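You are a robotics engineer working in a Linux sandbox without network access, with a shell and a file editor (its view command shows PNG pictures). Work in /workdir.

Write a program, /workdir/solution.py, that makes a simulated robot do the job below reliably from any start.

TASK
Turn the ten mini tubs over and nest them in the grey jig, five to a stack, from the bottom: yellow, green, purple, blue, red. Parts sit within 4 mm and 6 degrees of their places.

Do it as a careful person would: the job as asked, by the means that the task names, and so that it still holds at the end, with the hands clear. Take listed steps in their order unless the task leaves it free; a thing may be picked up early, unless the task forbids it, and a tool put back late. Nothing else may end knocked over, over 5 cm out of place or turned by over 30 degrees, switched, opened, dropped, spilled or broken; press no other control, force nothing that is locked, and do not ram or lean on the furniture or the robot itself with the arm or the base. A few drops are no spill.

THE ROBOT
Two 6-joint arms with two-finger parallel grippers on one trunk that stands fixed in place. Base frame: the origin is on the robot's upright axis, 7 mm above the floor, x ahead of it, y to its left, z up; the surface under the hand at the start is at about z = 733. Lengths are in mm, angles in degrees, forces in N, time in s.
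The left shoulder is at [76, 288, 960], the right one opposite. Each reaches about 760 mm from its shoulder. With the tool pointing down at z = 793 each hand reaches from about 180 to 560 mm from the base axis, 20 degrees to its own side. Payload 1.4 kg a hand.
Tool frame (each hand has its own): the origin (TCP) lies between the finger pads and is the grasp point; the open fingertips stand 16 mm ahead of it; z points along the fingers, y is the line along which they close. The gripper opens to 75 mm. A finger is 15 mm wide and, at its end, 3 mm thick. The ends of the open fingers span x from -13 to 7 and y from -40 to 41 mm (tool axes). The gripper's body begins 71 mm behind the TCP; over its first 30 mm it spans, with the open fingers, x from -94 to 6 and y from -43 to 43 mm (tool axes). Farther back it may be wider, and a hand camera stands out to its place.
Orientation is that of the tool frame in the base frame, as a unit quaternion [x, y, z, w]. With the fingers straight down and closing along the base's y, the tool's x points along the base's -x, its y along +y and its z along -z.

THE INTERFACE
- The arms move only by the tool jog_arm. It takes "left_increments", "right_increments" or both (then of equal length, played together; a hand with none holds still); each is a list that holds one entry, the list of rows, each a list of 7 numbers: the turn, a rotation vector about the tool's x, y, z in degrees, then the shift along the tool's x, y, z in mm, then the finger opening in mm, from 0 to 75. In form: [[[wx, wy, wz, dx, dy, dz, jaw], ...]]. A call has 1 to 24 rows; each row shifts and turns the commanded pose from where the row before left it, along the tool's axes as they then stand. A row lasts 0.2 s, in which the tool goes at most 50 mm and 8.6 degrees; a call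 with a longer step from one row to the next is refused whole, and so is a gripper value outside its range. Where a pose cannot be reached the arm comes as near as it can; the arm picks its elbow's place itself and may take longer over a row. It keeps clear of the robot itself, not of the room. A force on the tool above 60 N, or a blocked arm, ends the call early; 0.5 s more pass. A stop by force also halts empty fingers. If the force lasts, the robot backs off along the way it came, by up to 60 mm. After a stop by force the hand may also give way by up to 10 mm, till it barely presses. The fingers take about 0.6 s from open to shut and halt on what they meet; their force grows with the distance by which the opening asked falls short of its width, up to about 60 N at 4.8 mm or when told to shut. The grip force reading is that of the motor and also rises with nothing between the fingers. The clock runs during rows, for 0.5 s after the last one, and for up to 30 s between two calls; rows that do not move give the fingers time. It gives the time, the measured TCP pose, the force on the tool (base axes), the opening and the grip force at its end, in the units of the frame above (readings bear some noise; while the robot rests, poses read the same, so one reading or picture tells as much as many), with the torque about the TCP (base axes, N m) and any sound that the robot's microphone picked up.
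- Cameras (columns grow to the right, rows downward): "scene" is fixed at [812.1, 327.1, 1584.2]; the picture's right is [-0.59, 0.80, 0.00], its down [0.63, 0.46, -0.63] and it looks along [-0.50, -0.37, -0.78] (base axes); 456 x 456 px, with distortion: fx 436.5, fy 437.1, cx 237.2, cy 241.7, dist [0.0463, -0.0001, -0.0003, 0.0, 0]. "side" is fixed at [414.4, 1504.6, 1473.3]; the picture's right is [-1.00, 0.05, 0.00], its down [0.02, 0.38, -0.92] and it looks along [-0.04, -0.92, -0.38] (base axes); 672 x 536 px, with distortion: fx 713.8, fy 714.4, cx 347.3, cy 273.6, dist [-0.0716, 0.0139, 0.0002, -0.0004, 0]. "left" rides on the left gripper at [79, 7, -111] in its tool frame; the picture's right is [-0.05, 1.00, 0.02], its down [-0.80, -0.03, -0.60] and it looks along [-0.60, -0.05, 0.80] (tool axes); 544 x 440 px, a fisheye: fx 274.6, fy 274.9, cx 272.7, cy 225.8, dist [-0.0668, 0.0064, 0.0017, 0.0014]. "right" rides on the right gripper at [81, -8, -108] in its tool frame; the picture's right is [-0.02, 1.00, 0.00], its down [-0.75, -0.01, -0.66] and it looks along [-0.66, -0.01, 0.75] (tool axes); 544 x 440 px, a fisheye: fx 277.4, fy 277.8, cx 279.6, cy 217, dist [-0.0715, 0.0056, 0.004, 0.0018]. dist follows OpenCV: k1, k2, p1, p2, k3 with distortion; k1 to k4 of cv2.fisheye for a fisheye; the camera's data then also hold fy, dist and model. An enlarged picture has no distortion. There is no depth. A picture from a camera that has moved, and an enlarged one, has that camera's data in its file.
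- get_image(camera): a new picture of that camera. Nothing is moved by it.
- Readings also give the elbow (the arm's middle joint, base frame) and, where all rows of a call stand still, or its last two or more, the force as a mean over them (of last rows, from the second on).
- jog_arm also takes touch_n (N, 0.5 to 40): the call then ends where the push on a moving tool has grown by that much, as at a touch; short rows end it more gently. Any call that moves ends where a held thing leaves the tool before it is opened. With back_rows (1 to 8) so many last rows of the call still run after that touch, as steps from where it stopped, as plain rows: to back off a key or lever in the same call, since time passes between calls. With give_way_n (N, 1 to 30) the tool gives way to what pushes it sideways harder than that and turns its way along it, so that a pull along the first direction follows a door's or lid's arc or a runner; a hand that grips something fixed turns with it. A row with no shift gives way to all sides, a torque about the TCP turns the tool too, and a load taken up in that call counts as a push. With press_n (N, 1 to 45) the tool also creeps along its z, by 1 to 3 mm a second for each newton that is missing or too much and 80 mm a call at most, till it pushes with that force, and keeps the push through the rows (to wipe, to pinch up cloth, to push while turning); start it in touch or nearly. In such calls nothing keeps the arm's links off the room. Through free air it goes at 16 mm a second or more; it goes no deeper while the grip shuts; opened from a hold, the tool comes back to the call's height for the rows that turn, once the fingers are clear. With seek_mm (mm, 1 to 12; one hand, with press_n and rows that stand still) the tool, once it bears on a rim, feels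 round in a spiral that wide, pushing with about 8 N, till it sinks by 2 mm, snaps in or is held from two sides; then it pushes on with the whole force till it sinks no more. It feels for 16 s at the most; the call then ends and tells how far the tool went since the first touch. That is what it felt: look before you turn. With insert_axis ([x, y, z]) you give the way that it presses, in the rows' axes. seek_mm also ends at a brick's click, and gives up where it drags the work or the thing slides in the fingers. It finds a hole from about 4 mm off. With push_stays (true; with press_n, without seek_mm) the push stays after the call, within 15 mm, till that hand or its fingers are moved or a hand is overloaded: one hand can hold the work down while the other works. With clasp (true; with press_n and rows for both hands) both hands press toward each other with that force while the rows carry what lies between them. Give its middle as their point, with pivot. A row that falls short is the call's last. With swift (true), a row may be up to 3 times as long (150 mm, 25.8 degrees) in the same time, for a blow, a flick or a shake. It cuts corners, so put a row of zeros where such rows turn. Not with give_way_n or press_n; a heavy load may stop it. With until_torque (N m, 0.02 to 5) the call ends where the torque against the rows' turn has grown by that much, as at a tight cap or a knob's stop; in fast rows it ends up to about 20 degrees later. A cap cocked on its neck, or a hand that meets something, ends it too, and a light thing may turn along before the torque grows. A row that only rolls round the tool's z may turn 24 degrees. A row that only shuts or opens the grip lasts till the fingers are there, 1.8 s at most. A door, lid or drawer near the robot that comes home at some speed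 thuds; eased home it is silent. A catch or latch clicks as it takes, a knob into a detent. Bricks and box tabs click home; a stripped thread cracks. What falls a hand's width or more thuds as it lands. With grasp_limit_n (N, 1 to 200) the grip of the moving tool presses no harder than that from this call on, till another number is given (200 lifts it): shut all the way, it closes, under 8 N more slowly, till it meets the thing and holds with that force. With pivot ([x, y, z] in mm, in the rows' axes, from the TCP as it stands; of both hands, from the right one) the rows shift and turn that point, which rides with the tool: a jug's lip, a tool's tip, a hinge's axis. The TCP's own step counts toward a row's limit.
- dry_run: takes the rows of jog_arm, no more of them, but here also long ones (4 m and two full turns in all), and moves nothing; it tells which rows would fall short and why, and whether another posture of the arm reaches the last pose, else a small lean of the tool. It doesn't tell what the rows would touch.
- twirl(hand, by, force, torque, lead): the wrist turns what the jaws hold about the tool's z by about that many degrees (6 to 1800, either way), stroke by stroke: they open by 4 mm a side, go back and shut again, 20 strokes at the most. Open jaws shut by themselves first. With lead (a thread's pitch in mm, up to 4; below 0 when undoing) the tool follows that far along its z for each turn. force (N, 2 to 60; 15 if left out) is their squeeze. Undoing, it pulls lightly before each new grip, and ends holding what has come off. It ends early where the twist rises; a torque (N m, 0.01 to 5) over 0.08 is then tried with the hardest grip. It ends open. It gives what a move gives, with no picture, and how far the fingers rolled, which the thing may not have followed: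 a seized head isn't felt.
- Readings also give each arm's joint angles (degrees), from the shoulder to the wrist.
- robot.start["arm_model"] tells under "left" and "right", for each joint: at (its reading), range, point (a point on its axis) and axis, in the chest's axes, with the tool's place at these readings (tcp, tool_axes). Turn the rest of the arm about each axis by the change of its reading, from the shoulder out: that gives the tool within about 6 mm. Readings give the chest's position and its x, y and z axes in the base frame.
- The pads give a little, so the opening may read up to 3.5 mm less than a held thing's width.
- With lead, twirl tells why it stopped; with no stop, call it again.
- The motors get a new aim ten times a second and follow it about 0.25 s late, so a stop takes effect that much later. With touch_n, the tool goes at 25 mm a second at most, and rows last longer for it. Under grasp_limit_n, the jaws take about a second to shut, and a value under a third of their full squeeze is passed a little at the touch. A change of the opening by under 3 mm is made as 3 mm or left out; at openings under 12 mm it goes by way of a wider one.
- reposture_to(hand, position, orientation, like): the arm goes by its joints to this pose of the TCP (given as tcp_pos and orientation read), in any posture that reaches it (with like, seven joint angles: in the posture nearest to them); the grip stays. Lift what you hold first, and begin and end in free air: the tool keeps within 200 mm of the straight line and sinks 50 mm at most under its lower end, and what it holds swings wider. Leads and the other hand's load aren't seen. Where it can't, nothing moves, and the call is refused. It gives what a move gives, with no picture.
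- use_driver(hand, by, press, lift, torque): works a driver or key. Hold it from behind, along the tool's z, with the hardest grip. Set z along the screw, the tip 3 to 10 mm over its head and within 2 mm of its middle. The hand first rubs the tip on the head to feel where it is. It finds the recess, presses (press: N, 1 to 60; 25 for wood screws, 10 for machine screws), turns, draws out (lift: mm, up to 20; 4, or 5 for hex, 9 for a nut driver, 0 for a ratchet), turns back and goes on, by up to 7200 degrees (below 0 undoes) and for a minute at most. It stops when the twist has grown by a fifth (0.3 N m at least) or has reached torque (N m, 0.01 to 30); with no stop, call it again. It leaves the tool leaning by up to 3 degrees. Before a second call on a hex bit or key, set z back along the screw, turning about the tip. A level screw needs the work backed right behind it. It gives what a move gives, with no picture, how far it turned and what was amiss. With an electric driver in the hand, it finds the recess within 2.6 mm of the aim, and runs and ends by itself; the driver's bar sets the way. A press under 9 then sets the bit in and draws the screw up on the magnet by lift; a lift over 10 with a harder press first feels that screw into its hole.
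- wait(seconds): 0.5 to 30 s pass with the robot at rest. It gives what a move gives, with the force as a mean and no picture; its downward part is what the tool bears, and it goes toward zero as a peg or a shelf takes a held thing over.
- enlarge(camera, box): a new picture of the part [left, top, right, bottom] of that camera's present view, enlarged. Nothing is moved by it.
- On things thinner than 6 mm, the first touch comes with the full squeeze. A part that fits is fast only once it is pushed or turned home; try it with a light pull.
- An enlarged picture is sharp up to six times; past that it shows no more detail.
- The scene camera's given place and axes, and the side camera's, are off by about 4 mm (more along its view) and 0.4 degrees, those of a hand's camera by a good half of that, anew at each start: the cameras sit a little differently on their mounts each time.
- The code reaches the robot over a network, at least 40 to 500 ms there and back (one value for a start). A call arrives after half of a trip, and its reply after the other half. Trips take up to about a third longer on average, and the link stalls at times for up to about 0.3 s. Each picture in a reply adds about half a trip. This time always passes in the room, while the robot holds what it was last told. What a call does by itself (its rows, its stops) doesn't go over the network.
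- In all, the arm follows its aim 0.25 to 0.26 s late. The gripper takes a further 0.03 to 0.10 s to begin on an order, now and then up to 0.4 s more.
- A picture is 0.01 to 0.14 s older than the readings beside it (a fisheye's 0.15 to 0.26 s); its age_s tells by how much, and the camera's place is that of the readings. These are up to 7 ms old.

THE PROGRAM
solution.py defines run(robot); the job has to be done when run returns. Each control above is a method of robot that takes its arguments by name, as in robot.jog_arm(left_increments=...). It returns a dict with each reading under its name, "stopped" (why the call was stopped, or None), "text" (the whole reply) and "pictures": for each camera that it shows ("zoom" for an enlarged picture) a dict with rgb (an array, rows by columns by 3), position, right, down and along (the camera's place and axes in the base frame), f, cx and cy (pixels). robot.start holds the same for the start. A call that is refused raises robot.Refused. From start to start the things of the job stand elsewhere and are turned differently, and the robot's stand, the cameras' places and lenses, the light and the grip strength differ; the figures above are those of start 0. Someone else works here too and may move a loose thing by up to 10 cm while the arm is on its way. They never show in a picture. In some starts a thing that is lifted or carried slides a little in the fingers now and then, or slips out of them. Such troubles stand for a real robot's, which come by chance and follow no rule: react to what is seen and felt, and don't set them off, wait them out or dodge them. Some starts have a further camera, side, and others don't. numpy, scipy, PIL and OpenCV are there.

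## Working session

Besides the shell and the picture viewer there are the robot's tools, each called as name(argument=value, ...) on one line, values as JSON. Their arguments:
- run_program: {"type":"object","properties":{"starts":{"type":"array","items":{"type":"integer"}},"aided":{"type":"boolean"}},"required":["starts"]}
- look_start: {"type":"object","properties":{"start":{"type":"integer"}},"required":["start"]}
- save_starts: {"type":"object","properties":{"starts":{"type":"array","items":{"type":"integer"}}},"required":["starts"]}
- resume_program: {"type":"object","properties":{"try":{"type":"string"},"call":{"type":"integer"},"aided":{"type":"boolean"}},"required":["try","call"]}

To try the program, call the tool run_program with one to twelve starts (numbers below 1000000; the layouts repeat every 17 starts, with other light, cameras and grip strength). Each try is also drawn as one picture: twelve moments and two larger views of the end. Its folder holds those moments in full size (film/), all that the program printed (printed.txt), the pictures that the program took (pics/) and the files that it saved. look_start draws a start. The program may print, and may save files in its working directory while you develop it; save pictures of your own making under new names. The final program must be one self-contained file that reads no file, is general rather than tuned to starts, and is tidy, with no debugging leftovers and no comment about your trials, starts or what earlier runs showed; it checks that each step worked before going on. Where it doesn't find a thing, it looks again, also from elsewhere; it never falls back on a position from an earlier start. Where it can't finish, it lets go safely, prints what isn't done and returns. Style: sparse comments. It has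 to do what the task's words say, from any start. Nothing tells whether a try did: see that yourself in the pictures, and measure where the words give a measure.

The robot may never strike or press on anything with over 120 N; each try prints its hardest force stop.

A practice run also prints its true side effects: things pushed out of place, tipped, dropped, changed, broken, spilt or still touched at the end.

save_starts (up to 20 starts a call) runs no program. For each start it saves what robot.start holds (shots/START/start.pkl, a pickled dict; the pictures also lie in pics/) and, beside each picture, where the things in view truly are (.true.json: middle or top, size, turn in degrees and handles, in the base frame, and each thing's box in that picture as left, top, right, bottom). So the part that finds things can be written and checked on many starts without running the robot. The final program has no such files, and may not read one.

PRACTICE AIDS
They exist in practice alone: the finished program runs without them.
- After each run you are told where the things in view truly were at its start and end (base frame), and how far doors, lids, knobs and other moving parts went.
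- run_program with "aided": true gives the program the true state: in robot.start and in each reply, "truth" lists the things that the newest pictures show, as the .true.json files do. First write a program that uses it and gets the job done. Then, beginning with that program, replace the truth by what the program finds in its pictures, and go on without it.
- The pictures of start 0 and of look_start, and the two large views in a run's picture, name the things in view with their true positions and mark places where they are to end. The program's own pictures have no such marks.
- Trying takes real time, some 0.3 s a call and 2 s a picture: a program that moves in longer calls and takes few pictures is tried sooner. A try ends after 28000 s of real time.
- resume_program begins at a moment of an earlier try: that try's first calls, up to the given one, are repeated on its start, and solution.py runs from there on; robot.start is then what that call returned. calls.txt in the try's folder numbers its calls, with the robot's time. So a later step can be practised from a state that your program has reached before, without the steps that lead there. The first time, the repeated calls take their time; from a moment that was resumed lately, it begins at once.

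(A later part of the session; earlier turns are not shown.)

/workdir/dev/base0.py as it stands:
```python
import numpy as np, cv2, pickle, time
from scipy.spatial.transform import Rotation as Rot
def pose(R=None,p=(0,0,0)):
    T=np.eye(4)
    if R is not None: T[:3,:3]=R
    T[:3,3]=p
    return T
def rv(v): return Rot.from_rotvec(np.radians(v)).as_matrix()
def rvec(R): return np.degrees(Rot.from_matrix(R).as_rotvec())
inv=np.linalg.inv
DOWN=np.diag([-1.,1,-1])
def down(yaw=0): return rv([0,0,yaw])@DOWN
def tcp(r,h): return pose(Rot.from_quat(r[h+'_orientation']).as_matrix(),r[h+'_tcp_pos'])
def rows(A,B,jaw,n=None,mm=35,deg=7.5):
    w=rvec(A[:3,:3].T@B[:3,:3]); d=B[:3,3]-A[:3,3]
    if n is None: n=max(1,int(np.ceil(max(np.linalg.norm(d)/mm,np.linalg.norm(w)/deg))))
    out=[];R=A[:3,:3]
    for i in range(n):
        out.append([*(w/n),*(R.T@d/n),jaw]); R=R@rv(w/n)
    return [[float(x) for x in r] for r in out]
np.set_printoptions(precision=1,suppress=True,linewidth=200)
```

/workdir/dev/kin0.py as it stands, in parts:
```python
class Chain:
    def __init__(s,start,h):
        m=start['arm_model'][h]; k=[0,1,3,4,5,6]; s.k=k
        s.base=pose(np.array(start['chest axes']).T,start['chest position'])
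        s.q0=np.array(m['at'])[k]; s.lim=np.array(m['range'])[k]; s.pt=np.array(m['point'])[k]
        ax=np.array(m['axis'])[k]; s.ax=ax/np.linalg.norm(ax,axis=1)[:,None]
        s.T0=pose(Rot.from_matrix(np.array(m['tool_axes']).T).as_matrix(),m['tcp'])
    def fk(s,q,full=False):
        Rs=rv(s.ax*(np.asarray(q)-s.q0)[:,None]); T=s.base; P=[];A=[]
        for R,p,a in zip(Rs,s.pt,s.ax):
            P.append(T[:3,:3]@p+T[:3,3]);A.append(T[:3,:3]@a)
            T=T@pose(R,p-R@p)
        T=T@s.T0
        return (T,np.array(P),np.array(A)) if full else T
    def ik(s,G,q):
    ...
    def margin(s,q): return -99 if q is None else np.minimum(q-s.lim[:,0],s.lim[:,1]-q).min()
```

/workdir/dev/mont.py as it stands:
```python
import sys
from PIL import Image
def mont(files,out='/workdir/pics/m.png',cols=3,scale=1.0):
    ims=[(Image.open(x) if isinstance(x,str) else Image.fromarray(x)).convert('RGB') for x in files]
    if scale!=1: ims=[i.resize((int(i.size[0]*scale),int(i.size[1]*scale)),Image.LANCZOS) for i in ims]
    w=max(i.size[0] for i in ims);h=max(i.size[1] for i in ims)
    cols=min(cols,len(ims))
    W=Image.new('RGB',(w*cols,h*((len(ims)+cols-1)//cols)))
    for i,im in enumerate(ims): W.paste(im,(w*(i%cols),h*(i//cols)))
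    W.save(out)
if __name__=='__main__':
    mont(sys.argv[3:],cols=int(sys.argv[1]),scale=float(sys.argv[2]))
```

```bash
cd /workdir/dev; cat > mot0.py <<'EOF'
HS=('left','right')
class Rig:
    def __init__(s,robot):
        s.robot=robot; s.r=robot.start; s.log=[]
        s.ch={h:Chain(s.r,h) for h in HS}; s.cmd={h:tcp(s.r,h) for h in HS}; s.jaw={h:75 for h in HS}
    def q(s,h): return np.array(s.r[h+'_joint angles'])[s.ch[h].k]
    def send(s,rs,**k):
        n=max(len(v) for v in rs.values())
        for h in rs: rs[h]=rs[h]+[[0,0,0,0,0,0,s.jaw[h]]]*(n-len(rs[h]))
        for i in range(0,n,24):
            s.r=s.robot.jog_arm(**{h+'_increments':[v[i:i+24]] for h,v in rs.items()},**k)
            x=[l for l in s.r['text'].split('\n') if not l.startswith(('left_','right_','chest','t:')) and 'joints allow' not in l]
            if x or s.r['stopped']: print('  !!',s.r['stopped'],x)
    def line(s,h,T,mm=25,**k):
        s.send({h:rows(s.cmd[h],T,s.jaw[h],mm=mm)},**k); s.cmd[h]=T
    def joint(s,h,T,seed=None):
        c=s.ch[h]; q0=c.ik(s.cmd[h],s.q(h)); q1=c.ik(T,q0 if seed is None else seed); print('joint',h,q1,c.margin(q1))
        n=int(np.abs(q1-q0).max()/6)+1; A=s.cmd[h]; rs=[]
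        for i in range(1,n+1):
            B=c.fk(q0+(q1-q0)*i/n); rs+=rows(A,B,s.jaw[h],mm=48,deg=8.4); A=B
        s.send({h:rs}); s.cmd[h]=A
    def fine(s,h,T,n=3):
        for i in range(n+1):
            M=tcp(s.r,h); print('   fine',h,s.r['t'],M[:3,3]-T[:3,3],rvec(M[:3,:3]@T[:3,:3].T),'dq',s.q(h)-s.ch[h].ik(T,s.q(h)),'lag',s.q(h)-s.ch[h].ik(s.cmd[h],s.q(h)))
            if i<n: s.line(h,s.cmd[h]@inv(M)@T)
    def grip(s,h,w,**k):
        s.jaw[h]=w; s.send({h:[[0,0,0,0,0,0,w]]},**k); print('grip',h,s.r['t'],s.r[h+'_opening'],s.r[h+'_gripper_force'],s.r[h+'_force'])
    def pic(s,c,box=None):
        a=s.robot.get_image(camera=c) if box is None else s.robot.enlarge(camera=c,box=box)
        p=list(a['pictures'].values())[0]
        s.log.append((c,{k:v for k,v in s.r.items() if k!='pictures'},p,a.get('truth')))
        pickle.dump(s.log,open('log.pkl','wb'))
EOF
cat base0.py kin0.py mot0.py > ../solution.py; cat >> ../solution.py <<'EOF'
def run(robot):
    g=Rig(robot)
    RL=rv([-90,0,0])@DOWN; RR=rv([90,0,0])@DOWN
    g.joint('right',pose(DOWN,(300,-250,1000)))
    T=pose(down(-16),(459,198,830)); g.joint('left',T); g.fine('left',T); g.pic('left')
    g.pic('left',[170,20,390,240])
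    T=pose(down(-16),(459,198,781)); g.line('left',g.cmd['left']@pose(None,(0,0,49)),mm=10); g.fine('left',T,2); g.pic('left')
    g.grip('left',0,grasp_limit_n=15); g.pic('left')
    g.line('left',pose(down(-16),(400,198,900))); g.pic('left')
    T=pose(RL,(310,25,1050)); g.joint('left',T); g.fine('left',T); g.pic('left')
    T=pose(RR,(310,-100,1020)); g.joint('right',T); g.fine('right',T); g.pic('right'); g.pic('right',[120,0,420,250]); g.pic('scene'); g.pic('side')
    print([t for t in g.log[-1][3] if t['centre'][2]>900])
    for dx in (0,25,-25):
      for tilt in (0,10):
        rs=rows(g.cmd['right'],pose(rv([tilt,0,0])@RR,(310+dx,-60,1015)),40,n=1)+[[0,0,0,0,0,4,40]]*20
        print(dx,tilt,robot.dry_run(right_increments=[rs])['text'][:300])
EOF
```

```text
(no output)
```

run_program(starts=[4], aided=true)

```text
start 4: the program ran to its end; ended at 29 s after 35 calls; force stops 0; side effects: mini yellow1 is still touched; picture: runs/005_start4/film.png
truly, at the start (base frame, mm): mini tub middle [459.0, 198.0, 757.0], turned -16.0 degrees; mini tub middle [460.0, -316.0, 757.0], turned -10.0 degrees; mini tub middle [243.0, -46.0, 757.0], turned -87.0 degrees; mini tub middle [255.0, 382.0, 757.0], turned -18.0 degrees; mini tub middle [286.0, 243.0, 757.0], turned 13.0 degrees; mini tub middle [389.0, -176.0, 757.0], turned -1.0 degrees; mini tub middle [241.0, -195.0, 757.0], turned -3.0 degrees; mini tub middle [484.0, 363.0, 757.0], turned -9.0 degrees; mini tub middle [238.0, 105.0, 757.0], turned -95.0 degrees; mini tub middle [285.0, -375.0, 757.0], turned -24.0 degrees; leaflet middle [661.0, -13.0, 873.0], turned -94.0 degrees
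truly, at the end (base frame, mm): mini tub middle [286.0, 9.0, 1058.0], turned -6.0 degrees; mini tub middle [460.0, -316.0, 757.0], turned -10.0 degrees; mini tub middle [243.0, -46.0, 757.0], turned -87.0 degrees; mini tub middle [255.0, 382.0, 757.0], turned -18.0 degrees; mini tub middle [286.0, 243.0, 757.0], turned 13.0 degrees; mini tub middle [389.0, -176.0, 757.0], turned -1.0 degrees; mini tub middle [241.0, -195.0, 757.0], turned -3.0 degrees; mini tub middle [484.0, 363.0, 757.0], turned -9.0 degrees; mini tub middle [238.0, 105.0, 757.0], turned -95.0 degrees; mini tub middle [285.0, -375.0, 757.0], turned -24.0 degrees; leaflet middle [661.0, -13.0, 873.0], turned -94.0 degrees
dq [ 0.1 -0.1  0.3 -0.4  0.1 -0.3] lag [-0.2 -1.9 -0.3  1.   0.5 -0.1]
   fine left 9.2 [ 0.  -0.5 -1.3] [ 0.1 -0.1 -0.4] dq [ 0.1  0.   0.3 -0.4  0.1 -0.2] lag [-0.  -1.9 -0.1  0.6  0.7 -0.2]
grip left 10.9 60.2 10.5 [-1.9, 0.7, 0.3]
joint left [ 20.3   7.6 139.2 -56.7  20.3  90. ] 18.273659489098147
   fine left 17.6 [ 11.    0.3 -11.8] [1.5 1.3 2.1] dq [-0.6  1.3 -0.8  3.5  1.5 -2.5] lag [-0.6  1.3 -0.8  3.5  1.5 -2.5]
   fine left 18.3 [-1.6  0.2  2.2] [-0.5 -0.1 -0.4] dq [ 0.   0.1  0.  -1.8 -0.5  1.3] lag [-0.5  1.4 -0.6  2.1  1.  -1.6]
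   fine left 19.1 [-2.3  0.7  3.7] [-0.6 -0.4 -0.7] dq [ 0.   0.1  0.  -2.4 -0.7  1.6] lag [-0.5  1.6 -0.5 -0.4  0.5  0.1]
   fine left 19.9 [-2.4  0.6  0.8] [-0.2  0.1 -0.7] dq [ 0.   0.   0.  -0.5 -0.6  0.5] lag [-0.5  1.5 -0.4 -0.6 -0.1  0.4]
joint right [  6.6  10.5 145.7 -66.2   6.5  90. ] 4.5496358966037285
   fine right 26.3 [3.8 2.7 5.3] [-0.2 -1.1 -0.4] dq [ 0.3 -1.6 -1.4  4.6  0.9 -2.8] lag [ 0.3 -1.6 -1.4  4.6  0.9 -2.8]
   fine right 27.1 [-0.3  0.3  0.8] [-0.2 -0.  -0.2] dq [ 0.  -0.8  0.   1.9  0.3 -1.1] lag [ 0.4 -2.3 -1.2  6.4  1.1 -3.8]
   fine right 27.8 [-0.3  0.  -1.8] [ 0.3  0.2 -0.1] dq [-0.1  1.4  0.5 -4.8  0.1  3.1] lag [ 0.4 -1.1 -0.8  2.3  1.1 -1.3]
   fine right 28.6 [-1.  -0.2 -4.1] [ 0.2  0.3 -0. ] dq [-0.1  1.2  0.5 -2.4 -0.   1.1] lag [ 0.4  0.3 -0.2 -0.7  1.1  0.2]
[{'name': 'mini tub', 'centre': [286.0, 9.0, 1058.0], 'size': [124.0, 82.0, 53.0], 'yaw': -6.0, 'tilt': 90, 'foot_top_z': [1014.0, 1102.0]}]
0 0 every row is in reach
0 10 right hand would fall short: row 1, 2, 3, 4, 5, 6, 7, 8, 9, 10, 11, 12, 13, 14, 15, 16, 17, 18, 19, 20, 21 (row 1: joint 4 at its end (1 is at the shoulder); short by 32.0 mm and 8.0 degrees; no clear posture reaches the last pose from here; it does with the tool turned by [-15.0, 0.0, 0.0] degrees 
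25 0 every row is in reach
25 10 right hand would fall short: row 1, 2, 3, 4, 5, 6, 7, 8, 9, 10, 11, 12, 13, 14, 15, 16, 17, 18, 19, 20, 21 (row 1: joint 4 at its end (1 is at the shoulder); short by 33.0 mm and 8.0 degrees; no clear posture reaches the last pose from here; it does with the tool turned by [-15.0, 0.0, 0.0] degrees 
-25 0 every row is in reach
-25 10 right hand would fall short: row 1, 2, 3, 4, 5, 6, 7, 8, 9, 10, 11, 12, 13, 14, 15, 16, 17, 18, 19, 20, 21 (row 1: joint 4 at its end (1 is at the shoulder); short by 36.0 mm and 8.0 degrees; no clear posture reaches the last pose from here; it does with the tool turned by [-15.0, 0.0, 0.0] degrees
```

```bash
cd /workdir; head -11 runs/005_start4/printed.txt; f=$(ls runs/005_start4/pics/*.png | tail -n +5); echo $f; python3 dev/mont.py 3 0.9 $(echo $f | cut -d' ' -f2,3,4,6,7,8,9,10)
```

```text
joint right [10.   3.6 96.3 80.  90.  10. ] 7.958220638964349
joint left [14.5 47.1 72.7 60.2 90.  -1.5] 27.769832553974332
   fine left 3.6 [-10.7   6.2   3.7] [0.5 1.4 1.7] dq [-0.5 -1.5  2.   1.   0.2  1.2] lag [-0.5 -1.5  2.   1.   0.2  1.2]
   fine left 4.3 [ 2.  -0.4  3.1] [ 0.  -0.7 -0.2] dq [ 0.1 -0.4 -0.1 -0.1  0.1 -0.2] lag [-0.4 -1.9  2.1  0.7  0.3  1. ]
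   fine left 5.1 [ 2.7 -0.7  0.1] [-0.  -0.3 -0.6] dq [ 0.1  0.2 -0.4 -0.1  0.1 -0.4] lag [-0.4 -1.7  1.8  0.5  0.5  0.7]
   fine left 5.8 [ 2.6 -0.6  0.1] [-0.1 -0.5 -0.4] dq [ 0.1  0.1 -0.4 -0.1  0.1 -0.4] lag [-0.3 -1.5  1.1  0.5  0.5  0.2]
   fine left 7.6 [10.4 -3.3  9.1] [-0.3 -1.5 -0.4] dq [ 0.1  0.  -2.6  1.   0.1 -0.3] lag [-0.3 -1.8 -0.7  1.4  0.5  0.2]
   fine left 8.4 [ 0.3 -0.6 -0.8] [ 0.1 -0.2 -0.4] dq [ 0.1 -0.1  0.3 -0.4  0.1 -0.3] lag [-0.2 -1.9 -0.3  1.   0.5 -0.1]
   fine left 9.2 [ 0.  -0.5 -1.3] [ 0.1 -0.1 -0.4] dq [ 0.1  0.   0.3 -0.4  0.1 -0.2] lag [-0.  -1.9 -0.1  0.6  0.7 -0.2]
grip left 10.9 60.2 10.5 [-1.9, 0.7, 0.3]
joint left [ 20.3   7.6 139.2 -56.7  20.3  90. ] 18.273659489098147
runs/005_start4/pics/007_left.png runs/005_start4/pics/008_zoom.png runs/005_start4/pics/012_left.png runs/005_start4/pics/015_left.png runs/005_start4/pics/017_left.png runs/005_start4/pics/023_left.png runs/005_start4/pics/030_right.png runs/005_start4/pics/031_zoom.png runs/005_start4/pics/032_scene.png runs/005_start4/pics/033_side.png
```

View /workdir/pics/m.png

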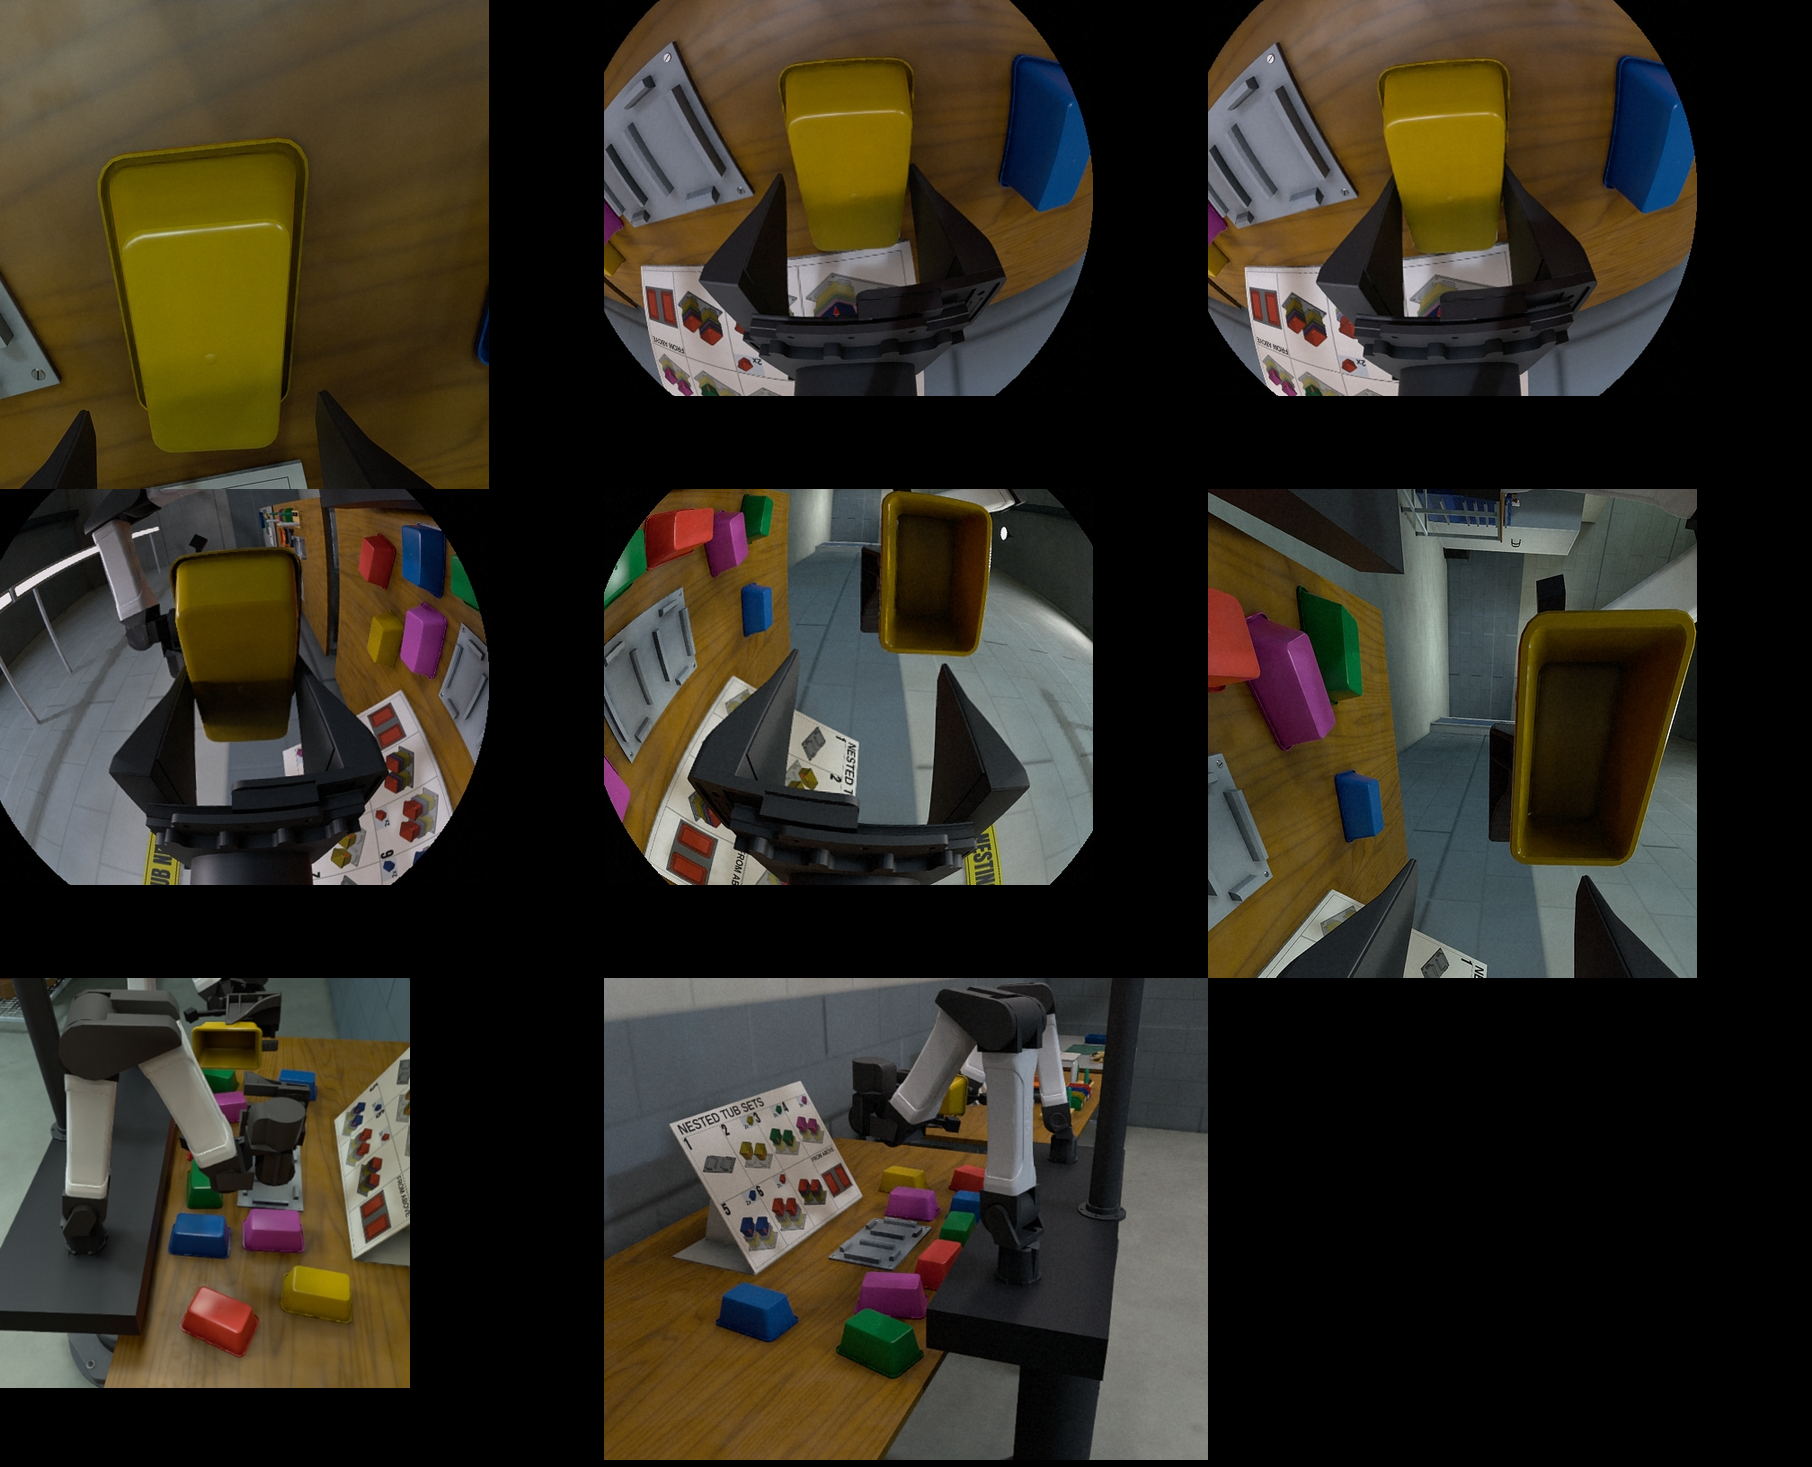

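```bash
cd /workdir/dev; cat base0.py kin0.py mot0.py > ../solution.py; cat >> ../solution.py <<'EOF'
def run(robot):
    g=Rig(robot)
    g.joint('right',pose(DOWN,(250,-450,1000)))
    g.joint('left',pose(DOWN,(250,450,1000)))
    g.pic('scene',[255,175,345,265]); g.pic('scene',[300,305,400,405]); g.pic('scene',[195,335,295,435]); g.pic('side',[250,235,380,335]); g.pic('side',[115,325,230,415]);g.pic('side',[245,355,370,455])
    for h,x,y,z,yaw,p in (('left',400,20,830,0,0),('left',400,30,850,-90,20),('right',400,0,830,0,20)):
        T=pose(rv([0,0,yaw])@rv([0,-p,0])@DOWN,(x,y,z))
        g.joint(h,pose(None,(0,0,100))@T); g.line(h,T); g.pic(h); g.pic(h,[90,0,450,250])
        for w in (40,0,75):
            g.grip(h,w); g.pic(h)
        g.line(h,pose(None,(0,0,100))@T)
        if yaw: g.joint('left',pose(DOWN,(250,450,1000)))
EOF
cat > v_geom.py <<'EOF'
import numpy as np
import cv2
from scipy.ndimage import gaussian_filter1d, maximum_filter1d
from scipy.spatial import ConvexHull
from scipy.spatial.transform import Rotation

inv, norm = np.linalg.inv, np.linalg.norm


def rot(degrees):
    return Rotation.from_rotvec(np.radians(degrees)).as_matrix()


def rotvec(R):
    return np.degrees(Rotation.from_matrix(R).as_rotvec())


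def pose(R=np.eye(3), p=(0, 0, 0)):
    T = np.eye(4)
    T[:3, :3], T[:3, 3] = R, p
    return T


def shift(x=0.0, y=0.0, z=0.0):
    return pose(p=(x, y, z))


def turn(x=0.0, y=0.0, z=0.0):
    return pose(rot([x, y, z]))


def apply(T, points):
    return np.asarray(points, float) @ T[:3, :3].T + T[:3, 3]


def unit(v):
    return v / (norm(v, axis=-1, keepdims=True) + 1e-12)


def gap(A, B):
    """Distance in mm and angle in degrees between two poses."""
    return norm(A[:3, 3] - B[:3, 3]), norm(rotvec(A[:3, :3].T @ B[:3, :3]))
EOF
```

```text
(no output)
```

run_program(starts=[4], aided=true)

```text
start 4: the program ran to its end; ended at 39 s after 42 calls; force stops 0; side effects: none; picture: runs/006_start4/film.png
truly, at the start (base frame, mm): mini tub middle [459.0, 198.0, 757.0], turned -16.0 degrees; mini tub middle [460.0, -316.0, 757.0], turned -10.0 degrees; mini tub middle [243.0, -46.0, 757.0], turned -87.0 degrees; mini tub middle [255.0, 382.0, 757.0], turned -18.0 degrees; mini tub middle [286.0, 243.0, 757.0], turned 13.0 degrees; mini tub middle [389.0, -176.0, 757.0], turned -1.0 degrees; mini tub middle [241.0, -195.0, 757.0], turned -3.0 degrees; mini tub middle [484.0, 363.0, 757.0], turned -9.0 degrees; mini tub middle [238.0, 105.0, 757.0], turned -95.0 degrees; mini tub middle [285.0, -375.0, 757.0], turned -24.0 degrees; leaflet middle [661.0, -13.0, 873.0], turned -94.0 degrees
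truly, at the end (base frame, mm): mini tub middle [459.0, 198.0, 757.0], turned -16.0 degrees; mini tub middle [460.0, -316.0, 757.0], turned -10.0 degrees; mini tub middle [243.0, -46.0, 757.0], turned -87.0 degrees; mini tub middle [255.0, 382.0, 757.0], turned -18.0 degrees; mini tub middle [286.0, 243.0, 757.0], turned 13.0 degrees; mini tub middle [389.0, -176.0, 757.0], turned -1.0 degrees; mini tub middle [241.0, -195.0, 757.0], turned -3.0 degrees; mini tub middle [484.0, 363.0, 757.0], turned -9.0 degrees; mini tub middle [238.0, 105.0, 757.0], turned -95.0 degrees; mini tub middle [285.0, -375.0, 757.0], turned -24.0 degrees; leaflet middle [661.0, -13.0, 873.0], turned -94.0 degrees
joint right [-32.6   1.4  98.7  79.9  90.  -32.7] 8.06165917145583
joint left [-32.7   1.4  98.7  79.9  90.  -32.7] 8.052986671244511
joint left [36.1 51.7 41.4 86.9 90.  36.1] 1.103309768522493
grip left 11.6 40.0 0.1 [1.6, -0.5, 0.5]
grip left 12.7 0.0 43.1 [1.3, -0.2, 1.7]
grip left 13.9 75.0 0.1 [-0.7, 1.5, 1.3]
joint left [ 36.8  31.2  70.8  65.7  74.1 -51.5] 22.298340803470737
grip left 21.8 40.0 0.0 [0.1, 0.4, 1.9]
grip left 23.0 0.0 43.5 [0.8, -0.6, 2.2]
grip left 24.3 74.8 0.0 [0.5, -0.9, 2.2]
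joint left [-32.7   1.4  98.7  79.9  90.  -32.7] 8.052571711787266
joint right [ 42.8  34.8  69.9  60.3 103.4  41. ] 27.66974614536184
grip right 35.1 40.0 0.1 [0.5, 0.4, 1.2]
grip right 36.2 0.0 43.0 [0.6, 0.1, 1.8]
grip right 37.6 75.0 0.1 [0.2, 0.5, 1.2]
```

```bash
cd /workdir/dev; cat > t3.py <<'EOF'
exec(open('v_geom.py').read())
import pickle
from mont import mont
L=pickle.load(open('../runs/006_start4/log.pkl','rb'))
for i,l in enumerate(L): print(i,l[0],l[2]['rgb'].shape,l[2]['f'])
mont([L[i][2]['rgb'] for i in (3,4,7,12)],cols=2)
EOF
python3 t3.py
```

```text
0 scene (456, 456, 3) 2456.4
1 scene (456, 456, 3) 2223.4
2 scene (456, 456, 3) 2217.9
3 side (538, 672, 3) 3650.2
4 side (538, 672, 3) 4098.6
5 side (538, 672, 3) 3790.1
6 left (440, 544, 3) 281.8
7 left (544, 544, 3) 223.8
8 left (440, 544, 3) 281.8
9 left (440, 544, 3) 281.8
10 left (440, 544, 3) 281.8
11 left (440, 544, 3) 281.8
12 left (544, 544, 3) 223.8
13 left (440, 544, 3) 281.8
14 left (440, 544, 3) 281.8
15 left (440, 544, 3) 281.8
16 right (440, 544, 3) 308.0
17 right (544, 544, 3) 255.1
18 right (440, 544, 3) 308.0
19 right (440, 544, 3) 308.0
20 right (440, 544, 3) 308.0
```

View /workdir/pics/m.png

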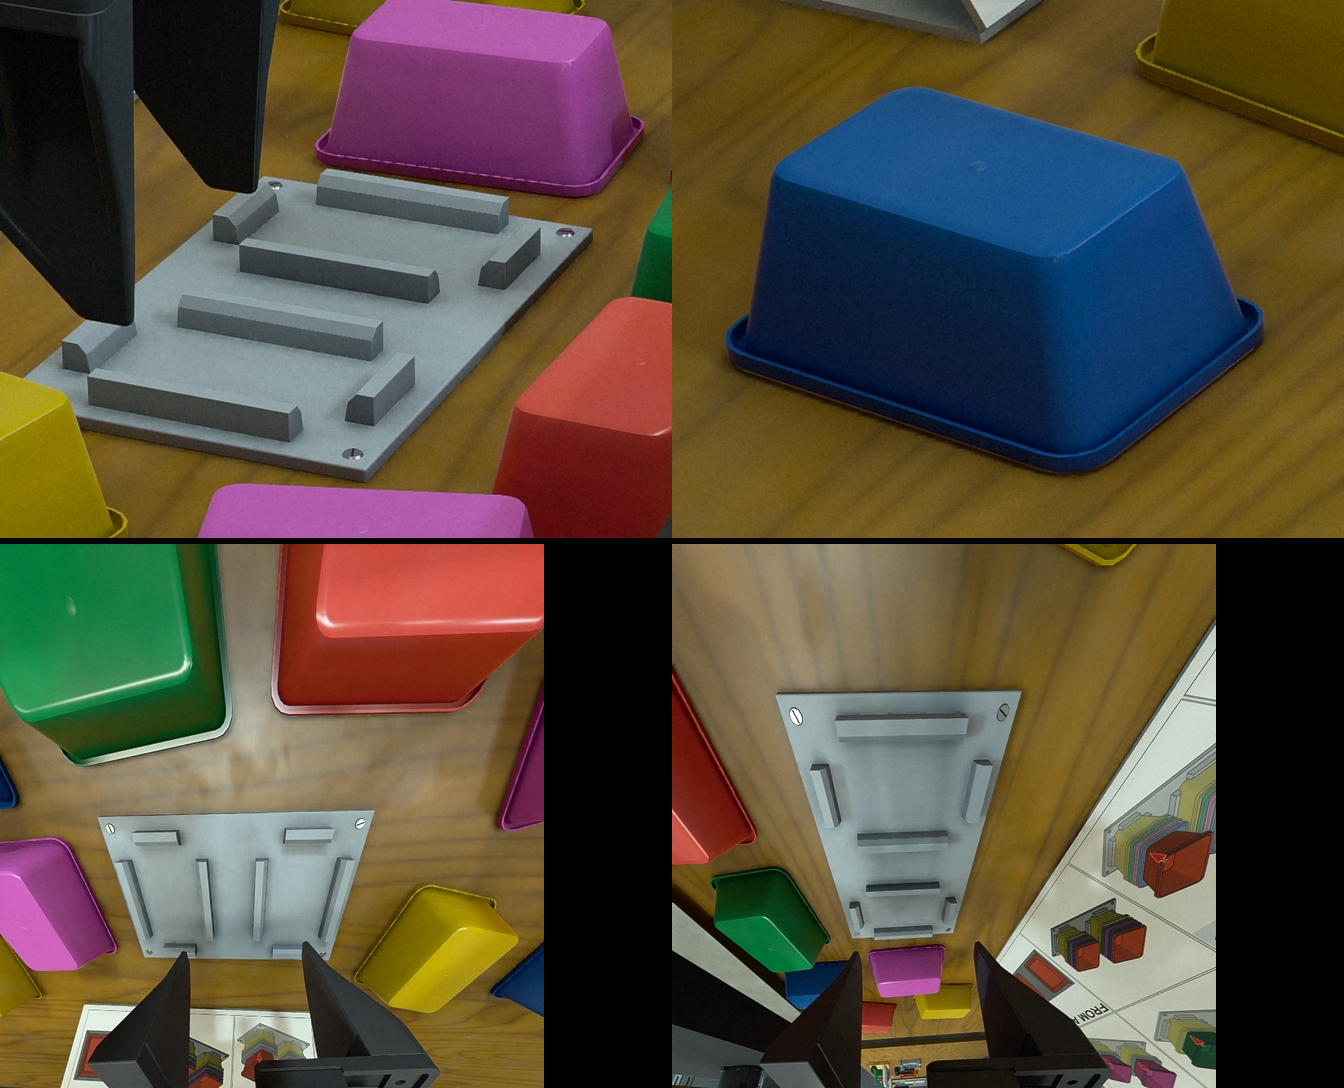

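```bash
cd /workdir/dev; cat > v_shape.py <<'EOF'


class Shape:
    """Convex solids, with points along their edges and the two face normals at each point."""

    def __init__(self, solids, lines=(), spacing=4.0):
        self.solids = [np.asarray(v, float) for v in solids]
        self.planes, edges = [], list(lines)
        for vertices in self.solids:
            hull = ConvexHull(vertices)
            self.planes.append(np.unique(hull.equations.round(4), axis=0))
            for i, j in ((i, j) for i, row in enumerate(hull.neighbors) for j in row if j > i):
                n1, n2 = hull.equations[i, :3], hull.equations[j, :3]
                if n1 @ n2 < 0.9999:
                    a, b = vertices[np.intersect1d(hull.simplices[i], hull.simplices[j])]
                    edges.append((a, b, n1, n2))
        rows = []
        for a, b, n1, n2 in edges:
            count = max(1, round(norm(b - a) / spacing))
            for t in (np.arange(count) + 0.5) / count:
                rows.append(np.r_[a + t * (b - a), unit(b - a), n1, n2, norm(b - a) / count])
        rows = np.array(rows)
        self.points, self.tangents, self.n1, self.n2 = np.split(rows[:, :12], 4, axis=1)
        self.lengths = rows[:, 12]
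        self.crease = (self.n1 * self.n2).sum(1) < 0.75

    def crossed(self, eye, points, end=1.0, margin=-0.3):
        """Which rays from the eye through the points meet a solid before `end` times their length."""
        hit = np.zeros(len(points), bool)
        for planes in self.planes:
            height = planes[:, :3] @ eye + planes[:, 3] - margin
            rate = (points - eye) @ planes[:, :3].T + 1e-9
            t = -height / rate
            enter = np.where(rate < 0, t, 0).max(1).clip(0)
            hit |= enter < np.minimum(np.where(rate > 0, t, np.inf).min(1), end)
        return hit

    def edges_from(self, eye):
        """Indices of the edge points seen from the eye, and which of them lie on the outline."""
        front1 = ((eye - self.points) * self.n1).sum(1) > 0
        front2 = ((eye - self.points) * self.n2).sum(1) > 0
        seen = np.flatnonzero((front1 ^ front2) | (self.crease & front1))
        seen = seen[~self.crossed(eye, self.points[seen])]
        return seen, (front1 ^ front2)[seen] & ~self.crossed(eye, self.points[seen], np.inf)


def ring(a, b, radius, z):
    """Corner points of a rounded rectangle with half sides a and b."""
    points = []
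    for k, (sx, sy) in enumerate(((1, 1), (-1, 1), (-1, -1), (1, -1))):
        for t in np.radians(90 * k + np.array([0, 30, 60, 90])):
            points.append([sx * (a - radius) + radius * np.cos(t), sy * (b - radius) + radius * np.sin(t), z])
    return np.array(points)


def box(x, y, z):
    return np.array([[i, j, k] for i in x for j in y for k in z], float)
EOF
cat > v_view.py <<'EOF'


class View:
    """A picture with its camera model; `T` is the camera's pose in the frame that results are given in."""

    def __init__(self, picture, T=None):
        axes = np.column_stack([picture[k] for k in ("right", "down", "along")])
        self.T = pose(Rotation.from_matrix(axes).as_matrix(), picture["position"]) if T is None else T
        self.focal = np.array([picture["f"], picture.get("fy", picture["f"])])
        self.centre = np.array([picture["cx"], picture["cy"]]) - PIXEL_OFFSET
        self.dist = np.array(picture.get("dist", np.zeros(5)), float)
        self.fisheye = picture.get("model") == "fisheye"
        self.rgb = np.asarray(picture["rgb"])
        self.blockers = []
        r, g, b = cv2.split(cv2.GaussianBlur(self.rgb.astype(np.float32), (0, 0), 0.8))
        total = r + g + b + 40
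        u, v = r - (g + b) / 2, 0.866 * (g - b)
        self.chroma = np.hypot(u, v)
        self.saturation = self.chroma / (np.maximum(np.maximum(r, g), b) + 8)
        self.hue = np.degrees(np.arctan2(v, u))
        self.light = total - 40
        tint = 35 * np.clip(3 * self.saturation - 0.4, 0, 1) / (self.chroma + 12)
        self.channels = [np.log(total) * 22, u / total * 45, v / total * 45, u * tint, v * tint]
        lit = np.ones(total.shape, np.uint8)
        if self.fisheye:
            lit[:] = 0
            cv2.fillConvexPoly(lit, cv2.convexHull(cv2.findNonZero((self.light > 30).astype(np.uint8))), 1)
        self.valid = cv2.erode(lit, np.ones((7, 7), np.uint8), borderValue=0).astype(np.float32)

    def project(self, points):
        p = (np.asarray(points, float) - self.T[:3, 3]) @ self.T[:3, :3]
        k = self.dist
        if self.fisheye:
            r = norm(p[..., :2], axis=-1, keepdims=True) + 1e-9
            t = np.minimum(np.arctan2(r, p[..., 2:]), 1.5)
            xy = p[..., :2] / r * t * (1 + k[0] * t**2 + k[1] * t**4 + k[2] * t**6 + k[3] * t**8)
        else:
            xy = p[..., :2] / np.maximum(p[..., 2:], 1)
            r2 = np.minimum((xy**2).sum(-1, keepdims=True), 1.5)
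            xy = xy * (1 + k[0] * r2 + k[1] * r2**2)
        return xy * self.focal + self.centre

    def likeness(self, hue):
        """How much each pixel looks like plastic of this hue; None stands for grey."""
        if hue is None:
            return np.clip((0.36 - self.saturation) / 0.12, 0, 1)
        width = 7 + 120 / (self.chroma + 1)
        return np.exp(-((hue_gap(self.hue, hue) / width) ** 2)) * np.clip((self.saturation - 0.2) / 0.15, 0, 1)


def hue_gap(a, b):
    return np.abs((a - b + 180) % 360 - 180)


def sample(image, pixels):
    pixels = np.asarray(pixels, np.float32)
    flat = pixels.reshape(len(pixels), -1, 2)
    return cv2.remap(image.astype(np.float32, copy=False), flat, None, cv2.INTER_LINEAR).reshape(pixels.shape[:-1])


class Edges:
    """The picture's edges that lie across the edges of a shape at pose T."""

    def __init__(self, view, shape, T, like, reach):
        eye = view.T[:3, 3]
        seen, outline = shape.edges_from(apply(inv(T), eye))
        whole = shape.lengths[seen].sum() + 1e-9
        points = apply(T, shape.points[seen])
        pixels = view.project(points)
        keep = np.ones(len(seen), bool)
        if len(seen):
            keep &= sample(view.valid, pixels) > 0.99
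        for other, place, margin in view.blockers:
            keep &= ~other.crossed(apply(inv(place), eye), apply(inv(place), points), margin=margin)
        seen, outline, points, pixels = seen[keep], outline[keep], points[keep], pixels[keep]
        self.cover = shape.lengths[seen].sum() / whole
        self.count = len(seen)
        if self.count < 12:
            return
        local = shape.points[seen]
        flow = np.stack([view.project(points + 0.1 * axis) - pixels for axis in T[:3, :3].T], 1) / 0.1
        along = np.einsum("nk,nkj->nj", shape.tangents[seen], flow)
        self.weight = np.minimum(norm(along, axis=1) * shape.lengths[seen] / 5, 1)
        along = unit(along)
        across = along[:, ::-1] * [1, -1]
        slope = np.einsum("nkj,nj->nk", flow, across)
        outward = np.where((slope * (shape.n1 + shape.n2)[seen]).sum(1, keepdims=True) < 0, -1, 1)
        across, slope = across * outward, slope * outward
        self.jacobian = np.c_[slope, np.radians(np.cross(local, slope))]
        self.fine = np.hypot(0.6, 0.35 * np.median(norm(slope, axis=1)))
        self.radius = int(np.clip(np.percentile(norm(self.jacobian * reach, axis=1), 80), 4 * self.fine, 90))
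        steps = np.arange(-self.radius - 3, self.radius + 4)
        grid = pixels[:, None] + steps[:, None] * across[:, None]
        wide = grid[:, :, None] + np.array([-1.5, 0, 1.5])[:, None] * along[:, None, None]
        profiles = np.stack([sample(c, wide).mean(2) for c in view.channels])
        change = norm(profiles[:, :, 2:] - profiles[:, :, :-2], axis=0)
        before, here, after = change[:, 1:-3], change[:, 2:-2], change[:, 3:-1]
        peak = (here > before) & (here >= after) & (sample(view.valid, grid)[:, 3:-3] > 0.99)
        self.offsets = steps[3:-3] + peak * 0.5 * (before - after) / np.minimum(before - 2 * here + after, -1e-6)
        self.strength = peak * here**3 / (here**3 + 2.5**3)
        colour = sample(like, wide).mean(2)
        inside, outside = colour[:, :-6], colour[:, 6:]
        self.quality = self.strength * np.where(
            outline[:, None],
            (0.25 + 0.75 * inside) * (0.4 + 0.6 * np.clip(1.5 * (inside - outside), 0, 1)),
            0.15 + 0.55 * np.maximum(inside, outside),
        )
        self.pixels, self.across, self.outline, self.seen = pixels, across, outline, seen

    def nearness(self, step, sigma):
        return np.exp(-0.5 * ((self.offsets - (self.jacobian @ step)[:, None]) / sigma) ** 2)

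    def support(self, values):
        near = self.nearness(np.zeros(6), 1.3 * self.fine)
        return self.weight @ (values * near).max(1) / self.weight.sum()

    def guesses(self, spread, count):
        """The best few of many trial steps, each unlike the others."""
        trials = TRIALS * spread
        blur = max(1.0, self.radius / 12)
        field = gaussian_filter1d(maximum_filter1d(self.quality, 2 * int(blur) + 1, axis=1), blur, axis=1)
        moves = trials @ self.jacobian.T
        columns = np.clip(moves.round().astype(int) + self.radius, 0, 2 * self.radius)
        scores = field[np.arange(self.count), columns] @ self.weight
        chosen = []
        for _ in range(count):
            best = scores.argmax()
            chosen.append(trials[best])
            scores[np.abs(moves - moves[best]).mean(1) < 1.5 * blur] = -1
        return chosen

    def solve(self, drift, spread, sigmas):
        """The pose step that best lays the shape's edges on the picture's."""
        step, prior = np.zeros(6), 1 / spread**2
        for sigma in sigmas:
            pull = self.quality * self.nearness(step, sigma)
            total = pull.sum(1)
            aim = (pull * self.offsets).sum(1) / (total + 1e-9)
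            weighted = self.jacobian.T * (self.weight * total / (total + 0.25) / (2 * sigma**2))
            step = np.linalg.solve(weighted @ self.jacobian + np.diag(prior), weighted @ aim - prior * drift)
        return step


Fit = namedtuple("Fit", "T score edges cover")


def fit(view, shape, start, spread, hue, guesses=4):
    """Pose of a shape near `start`; spread gives its doubt along and about its own axes."""
    spread = np.maximum(np.array(spread, float), 0.01)
    like = view.likeness(hue)
    best = Fit(start, 0.0, 0.0, 0.0)
    first = Edges(view, shape, start, like, 2.2 * spread)
    if first.count < 12:
        return best
    for step in first.guesses(spread, guesses) + [np.zeros(6)]:
        T = start
        for share in (0.8, 0.4, 0.15, 0.0, 0.0):
            T = T @ pose(rot(step[3:]), step[:3])
            edges = Edges(view, shape, T, like, share * spread)
            if edges.count < 12:
                break
            moved = inv(start) @ T
            drift = np.r_[moved[:3, 3], rotvec(moved[:3, :3])]
            step = edges.solve(drift, spread, np.geomspace(edges.radius / 2.5, max(edges.radius / 8, edges.fine), 6))
        else:
            score = edges.support(edges.quality) * np.exp(-0.004 * ((drift / spread) ** 2).sum())
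            if score > best.score:
                best = Fit(T, score, edges.support(edges.strength), edges.cover)
    return best
EOF
cat > dv.py <<'EOF'
import pickle,json,time,glob,sys
from collections import namedtuple
from mont import mont
def draw(view,shape,T,im=None,col=(0,255,255),k=1):
    if im is None: im=cv2.resize(view.rgb,None,fx=k,fy=k,interpolation=cv2.INTER_CUBIC)
    eye=view.T[:3,3]
    seen,out=shape.edges_from(apply(inv(T),eye))
    P=apply(T,shape.points[seen])
    keep=np.ones(len(P),bool)
    for o,pl,m in view.blockers: keep&=~o.crossed(apply(inv(pl),eye),apply(inv(pl),P),margin=m)
    for p in view.project(P[keep]):
        x,y=np.round((p+0.5)*k-0.5).astype(int)
        if 0<=x<im.shape[1]-1 and 0<=y<im.shape[0]-1: im[y:y+1+(k>1),x:x+1+(k>1)]=col
    return im
def tcp(r,h): return pose(Rotation.from_quat(r[h+'_orientation']).as_matrix(),r[h+'_tcp_pos'])
def show(T): return f'{T[:3,3].round(1)} {rotvec(T[:3,:3]).round(1)}'
np.set_printoptions(precision=2,suppress=True,linewidth=200)
EOF
cat > t4.py <<'EOF'
from collections import namedtuple
for f in ('v_geom','v_shape','v_view','dv'): exec(open(f+'.py').read())
PIXEL_OFFSET=0.5
TRIALS=np.random.default_rng(0).normal(size=(1500,6))
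def tub(s,p):
    a0,b0,r0,a1,b1,r1,A,B,R,hs,H,ti=p
    inner=ring(A-ti,B-ti,max(R-ti,2),H/2)*s; up=np.array([0,0,1.])
    lines=[(a,b,up,up) for a,b in zip(inner,np.roll(inner,-1,0))]
    S=Shape([np.r_[ring(a0,b0,r0,-H/2),ring(a1,b1,r1,H/2-1)]*s,np.r_[ring(A,B,R,H/2-hs),ring(A,B,R,H/2)]*s],lines)
    S.crease|=(S.n1*S.n2).sum(1)>0.99999
    return S
P0=np.array([50,28,6,60,38,7,65,43,11,5,56,6.])
L=pickle.load(open('../runs/006_start4/log.pkl','rb'))
L5=pickle.load(open('../runs/005_start4/log.pkl','rb'))
s=124/130
def truth(x,y,yaw): return shift(x,y,757)@turn(z=yaw)@turn(x=180)
items=[(L[1],truth(460,-316,-10),52),(L[2],truth(285,-375,-24),5),(L[4],truth(484,363,-9),212),(L[5],truth(255,382,-18),140),(L5[1],truth(459,198,-16),52),(L5[7],shift(286,9,1058)@turn(x=90),52)]
if __name__=='__main__':
    S=tub(s,P0);ims=[]
    for l,T,hue in items:
        v=View(l[2]);t=time.time();F=fit(v,S,T,[10,10,10,4,4,4],hue)
        print(l[0],show(F.T@inv(T)),F.T[:3,3]-T[:3,3],F[1:],time.time()-t)
        ims.append(draw(v,S,F.T))
    mont(ims,cols=3)
EOF
python3 t4.py
```

```text
scene [ 9.1 51.3 19.1] [ 3.9 -0.   0.7] [13.21  6.68 -3.67] (np.float64(0.5069944770383115), np.float64(0.649010258121379), np.float64(0.9999999999988478)) 0.1316823959350586
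scene [ 52.1 -14.3 -16.3] [-1.6 -2.7 -1.4] [7.54 1.29 6.4 ] (np.float64(0.4814872175456391), np.float64(0.6662436363963753), np.float64(0.999999999998797)) 0.11020636558532715
side [ 20.  -31.2  -7.3] [-1.2 -0.4  0.7] [ 10.07  -8.97 -12.  ] (np.float64(0.4971239681226452), np.float64(0.7993824353833181), np.float64(0.9999999999987769)) 0.1275036334991455
side [  7.4 -30.1  -0.7] [-1.5  0.   0.2] [  5.81  -8.94 -11.23] (np.float64(0.4313370714056025), np.float64(0.8181791072963066), np.float64(0.9999999999987709)) 0.12595653533935547
left [-75.2  44.9  41. ] [ 2.1  5.3 -1.4] [-3.16  6.02  2.07] (np.float64(0.5205118307332132), np.float64(0.701360161639345), np.float64(0.999999999998735)) 0.09413814544677734
right [ 85.4  32.7 -11.8] [ 0.8 -4.7 -1.2] [-1.98 11.84  7.97] (np.float64(0.44718594799956146), np.float64(0.6802916394551903), np.float64(0.9999999999988565)) 0.08945202827453613
```

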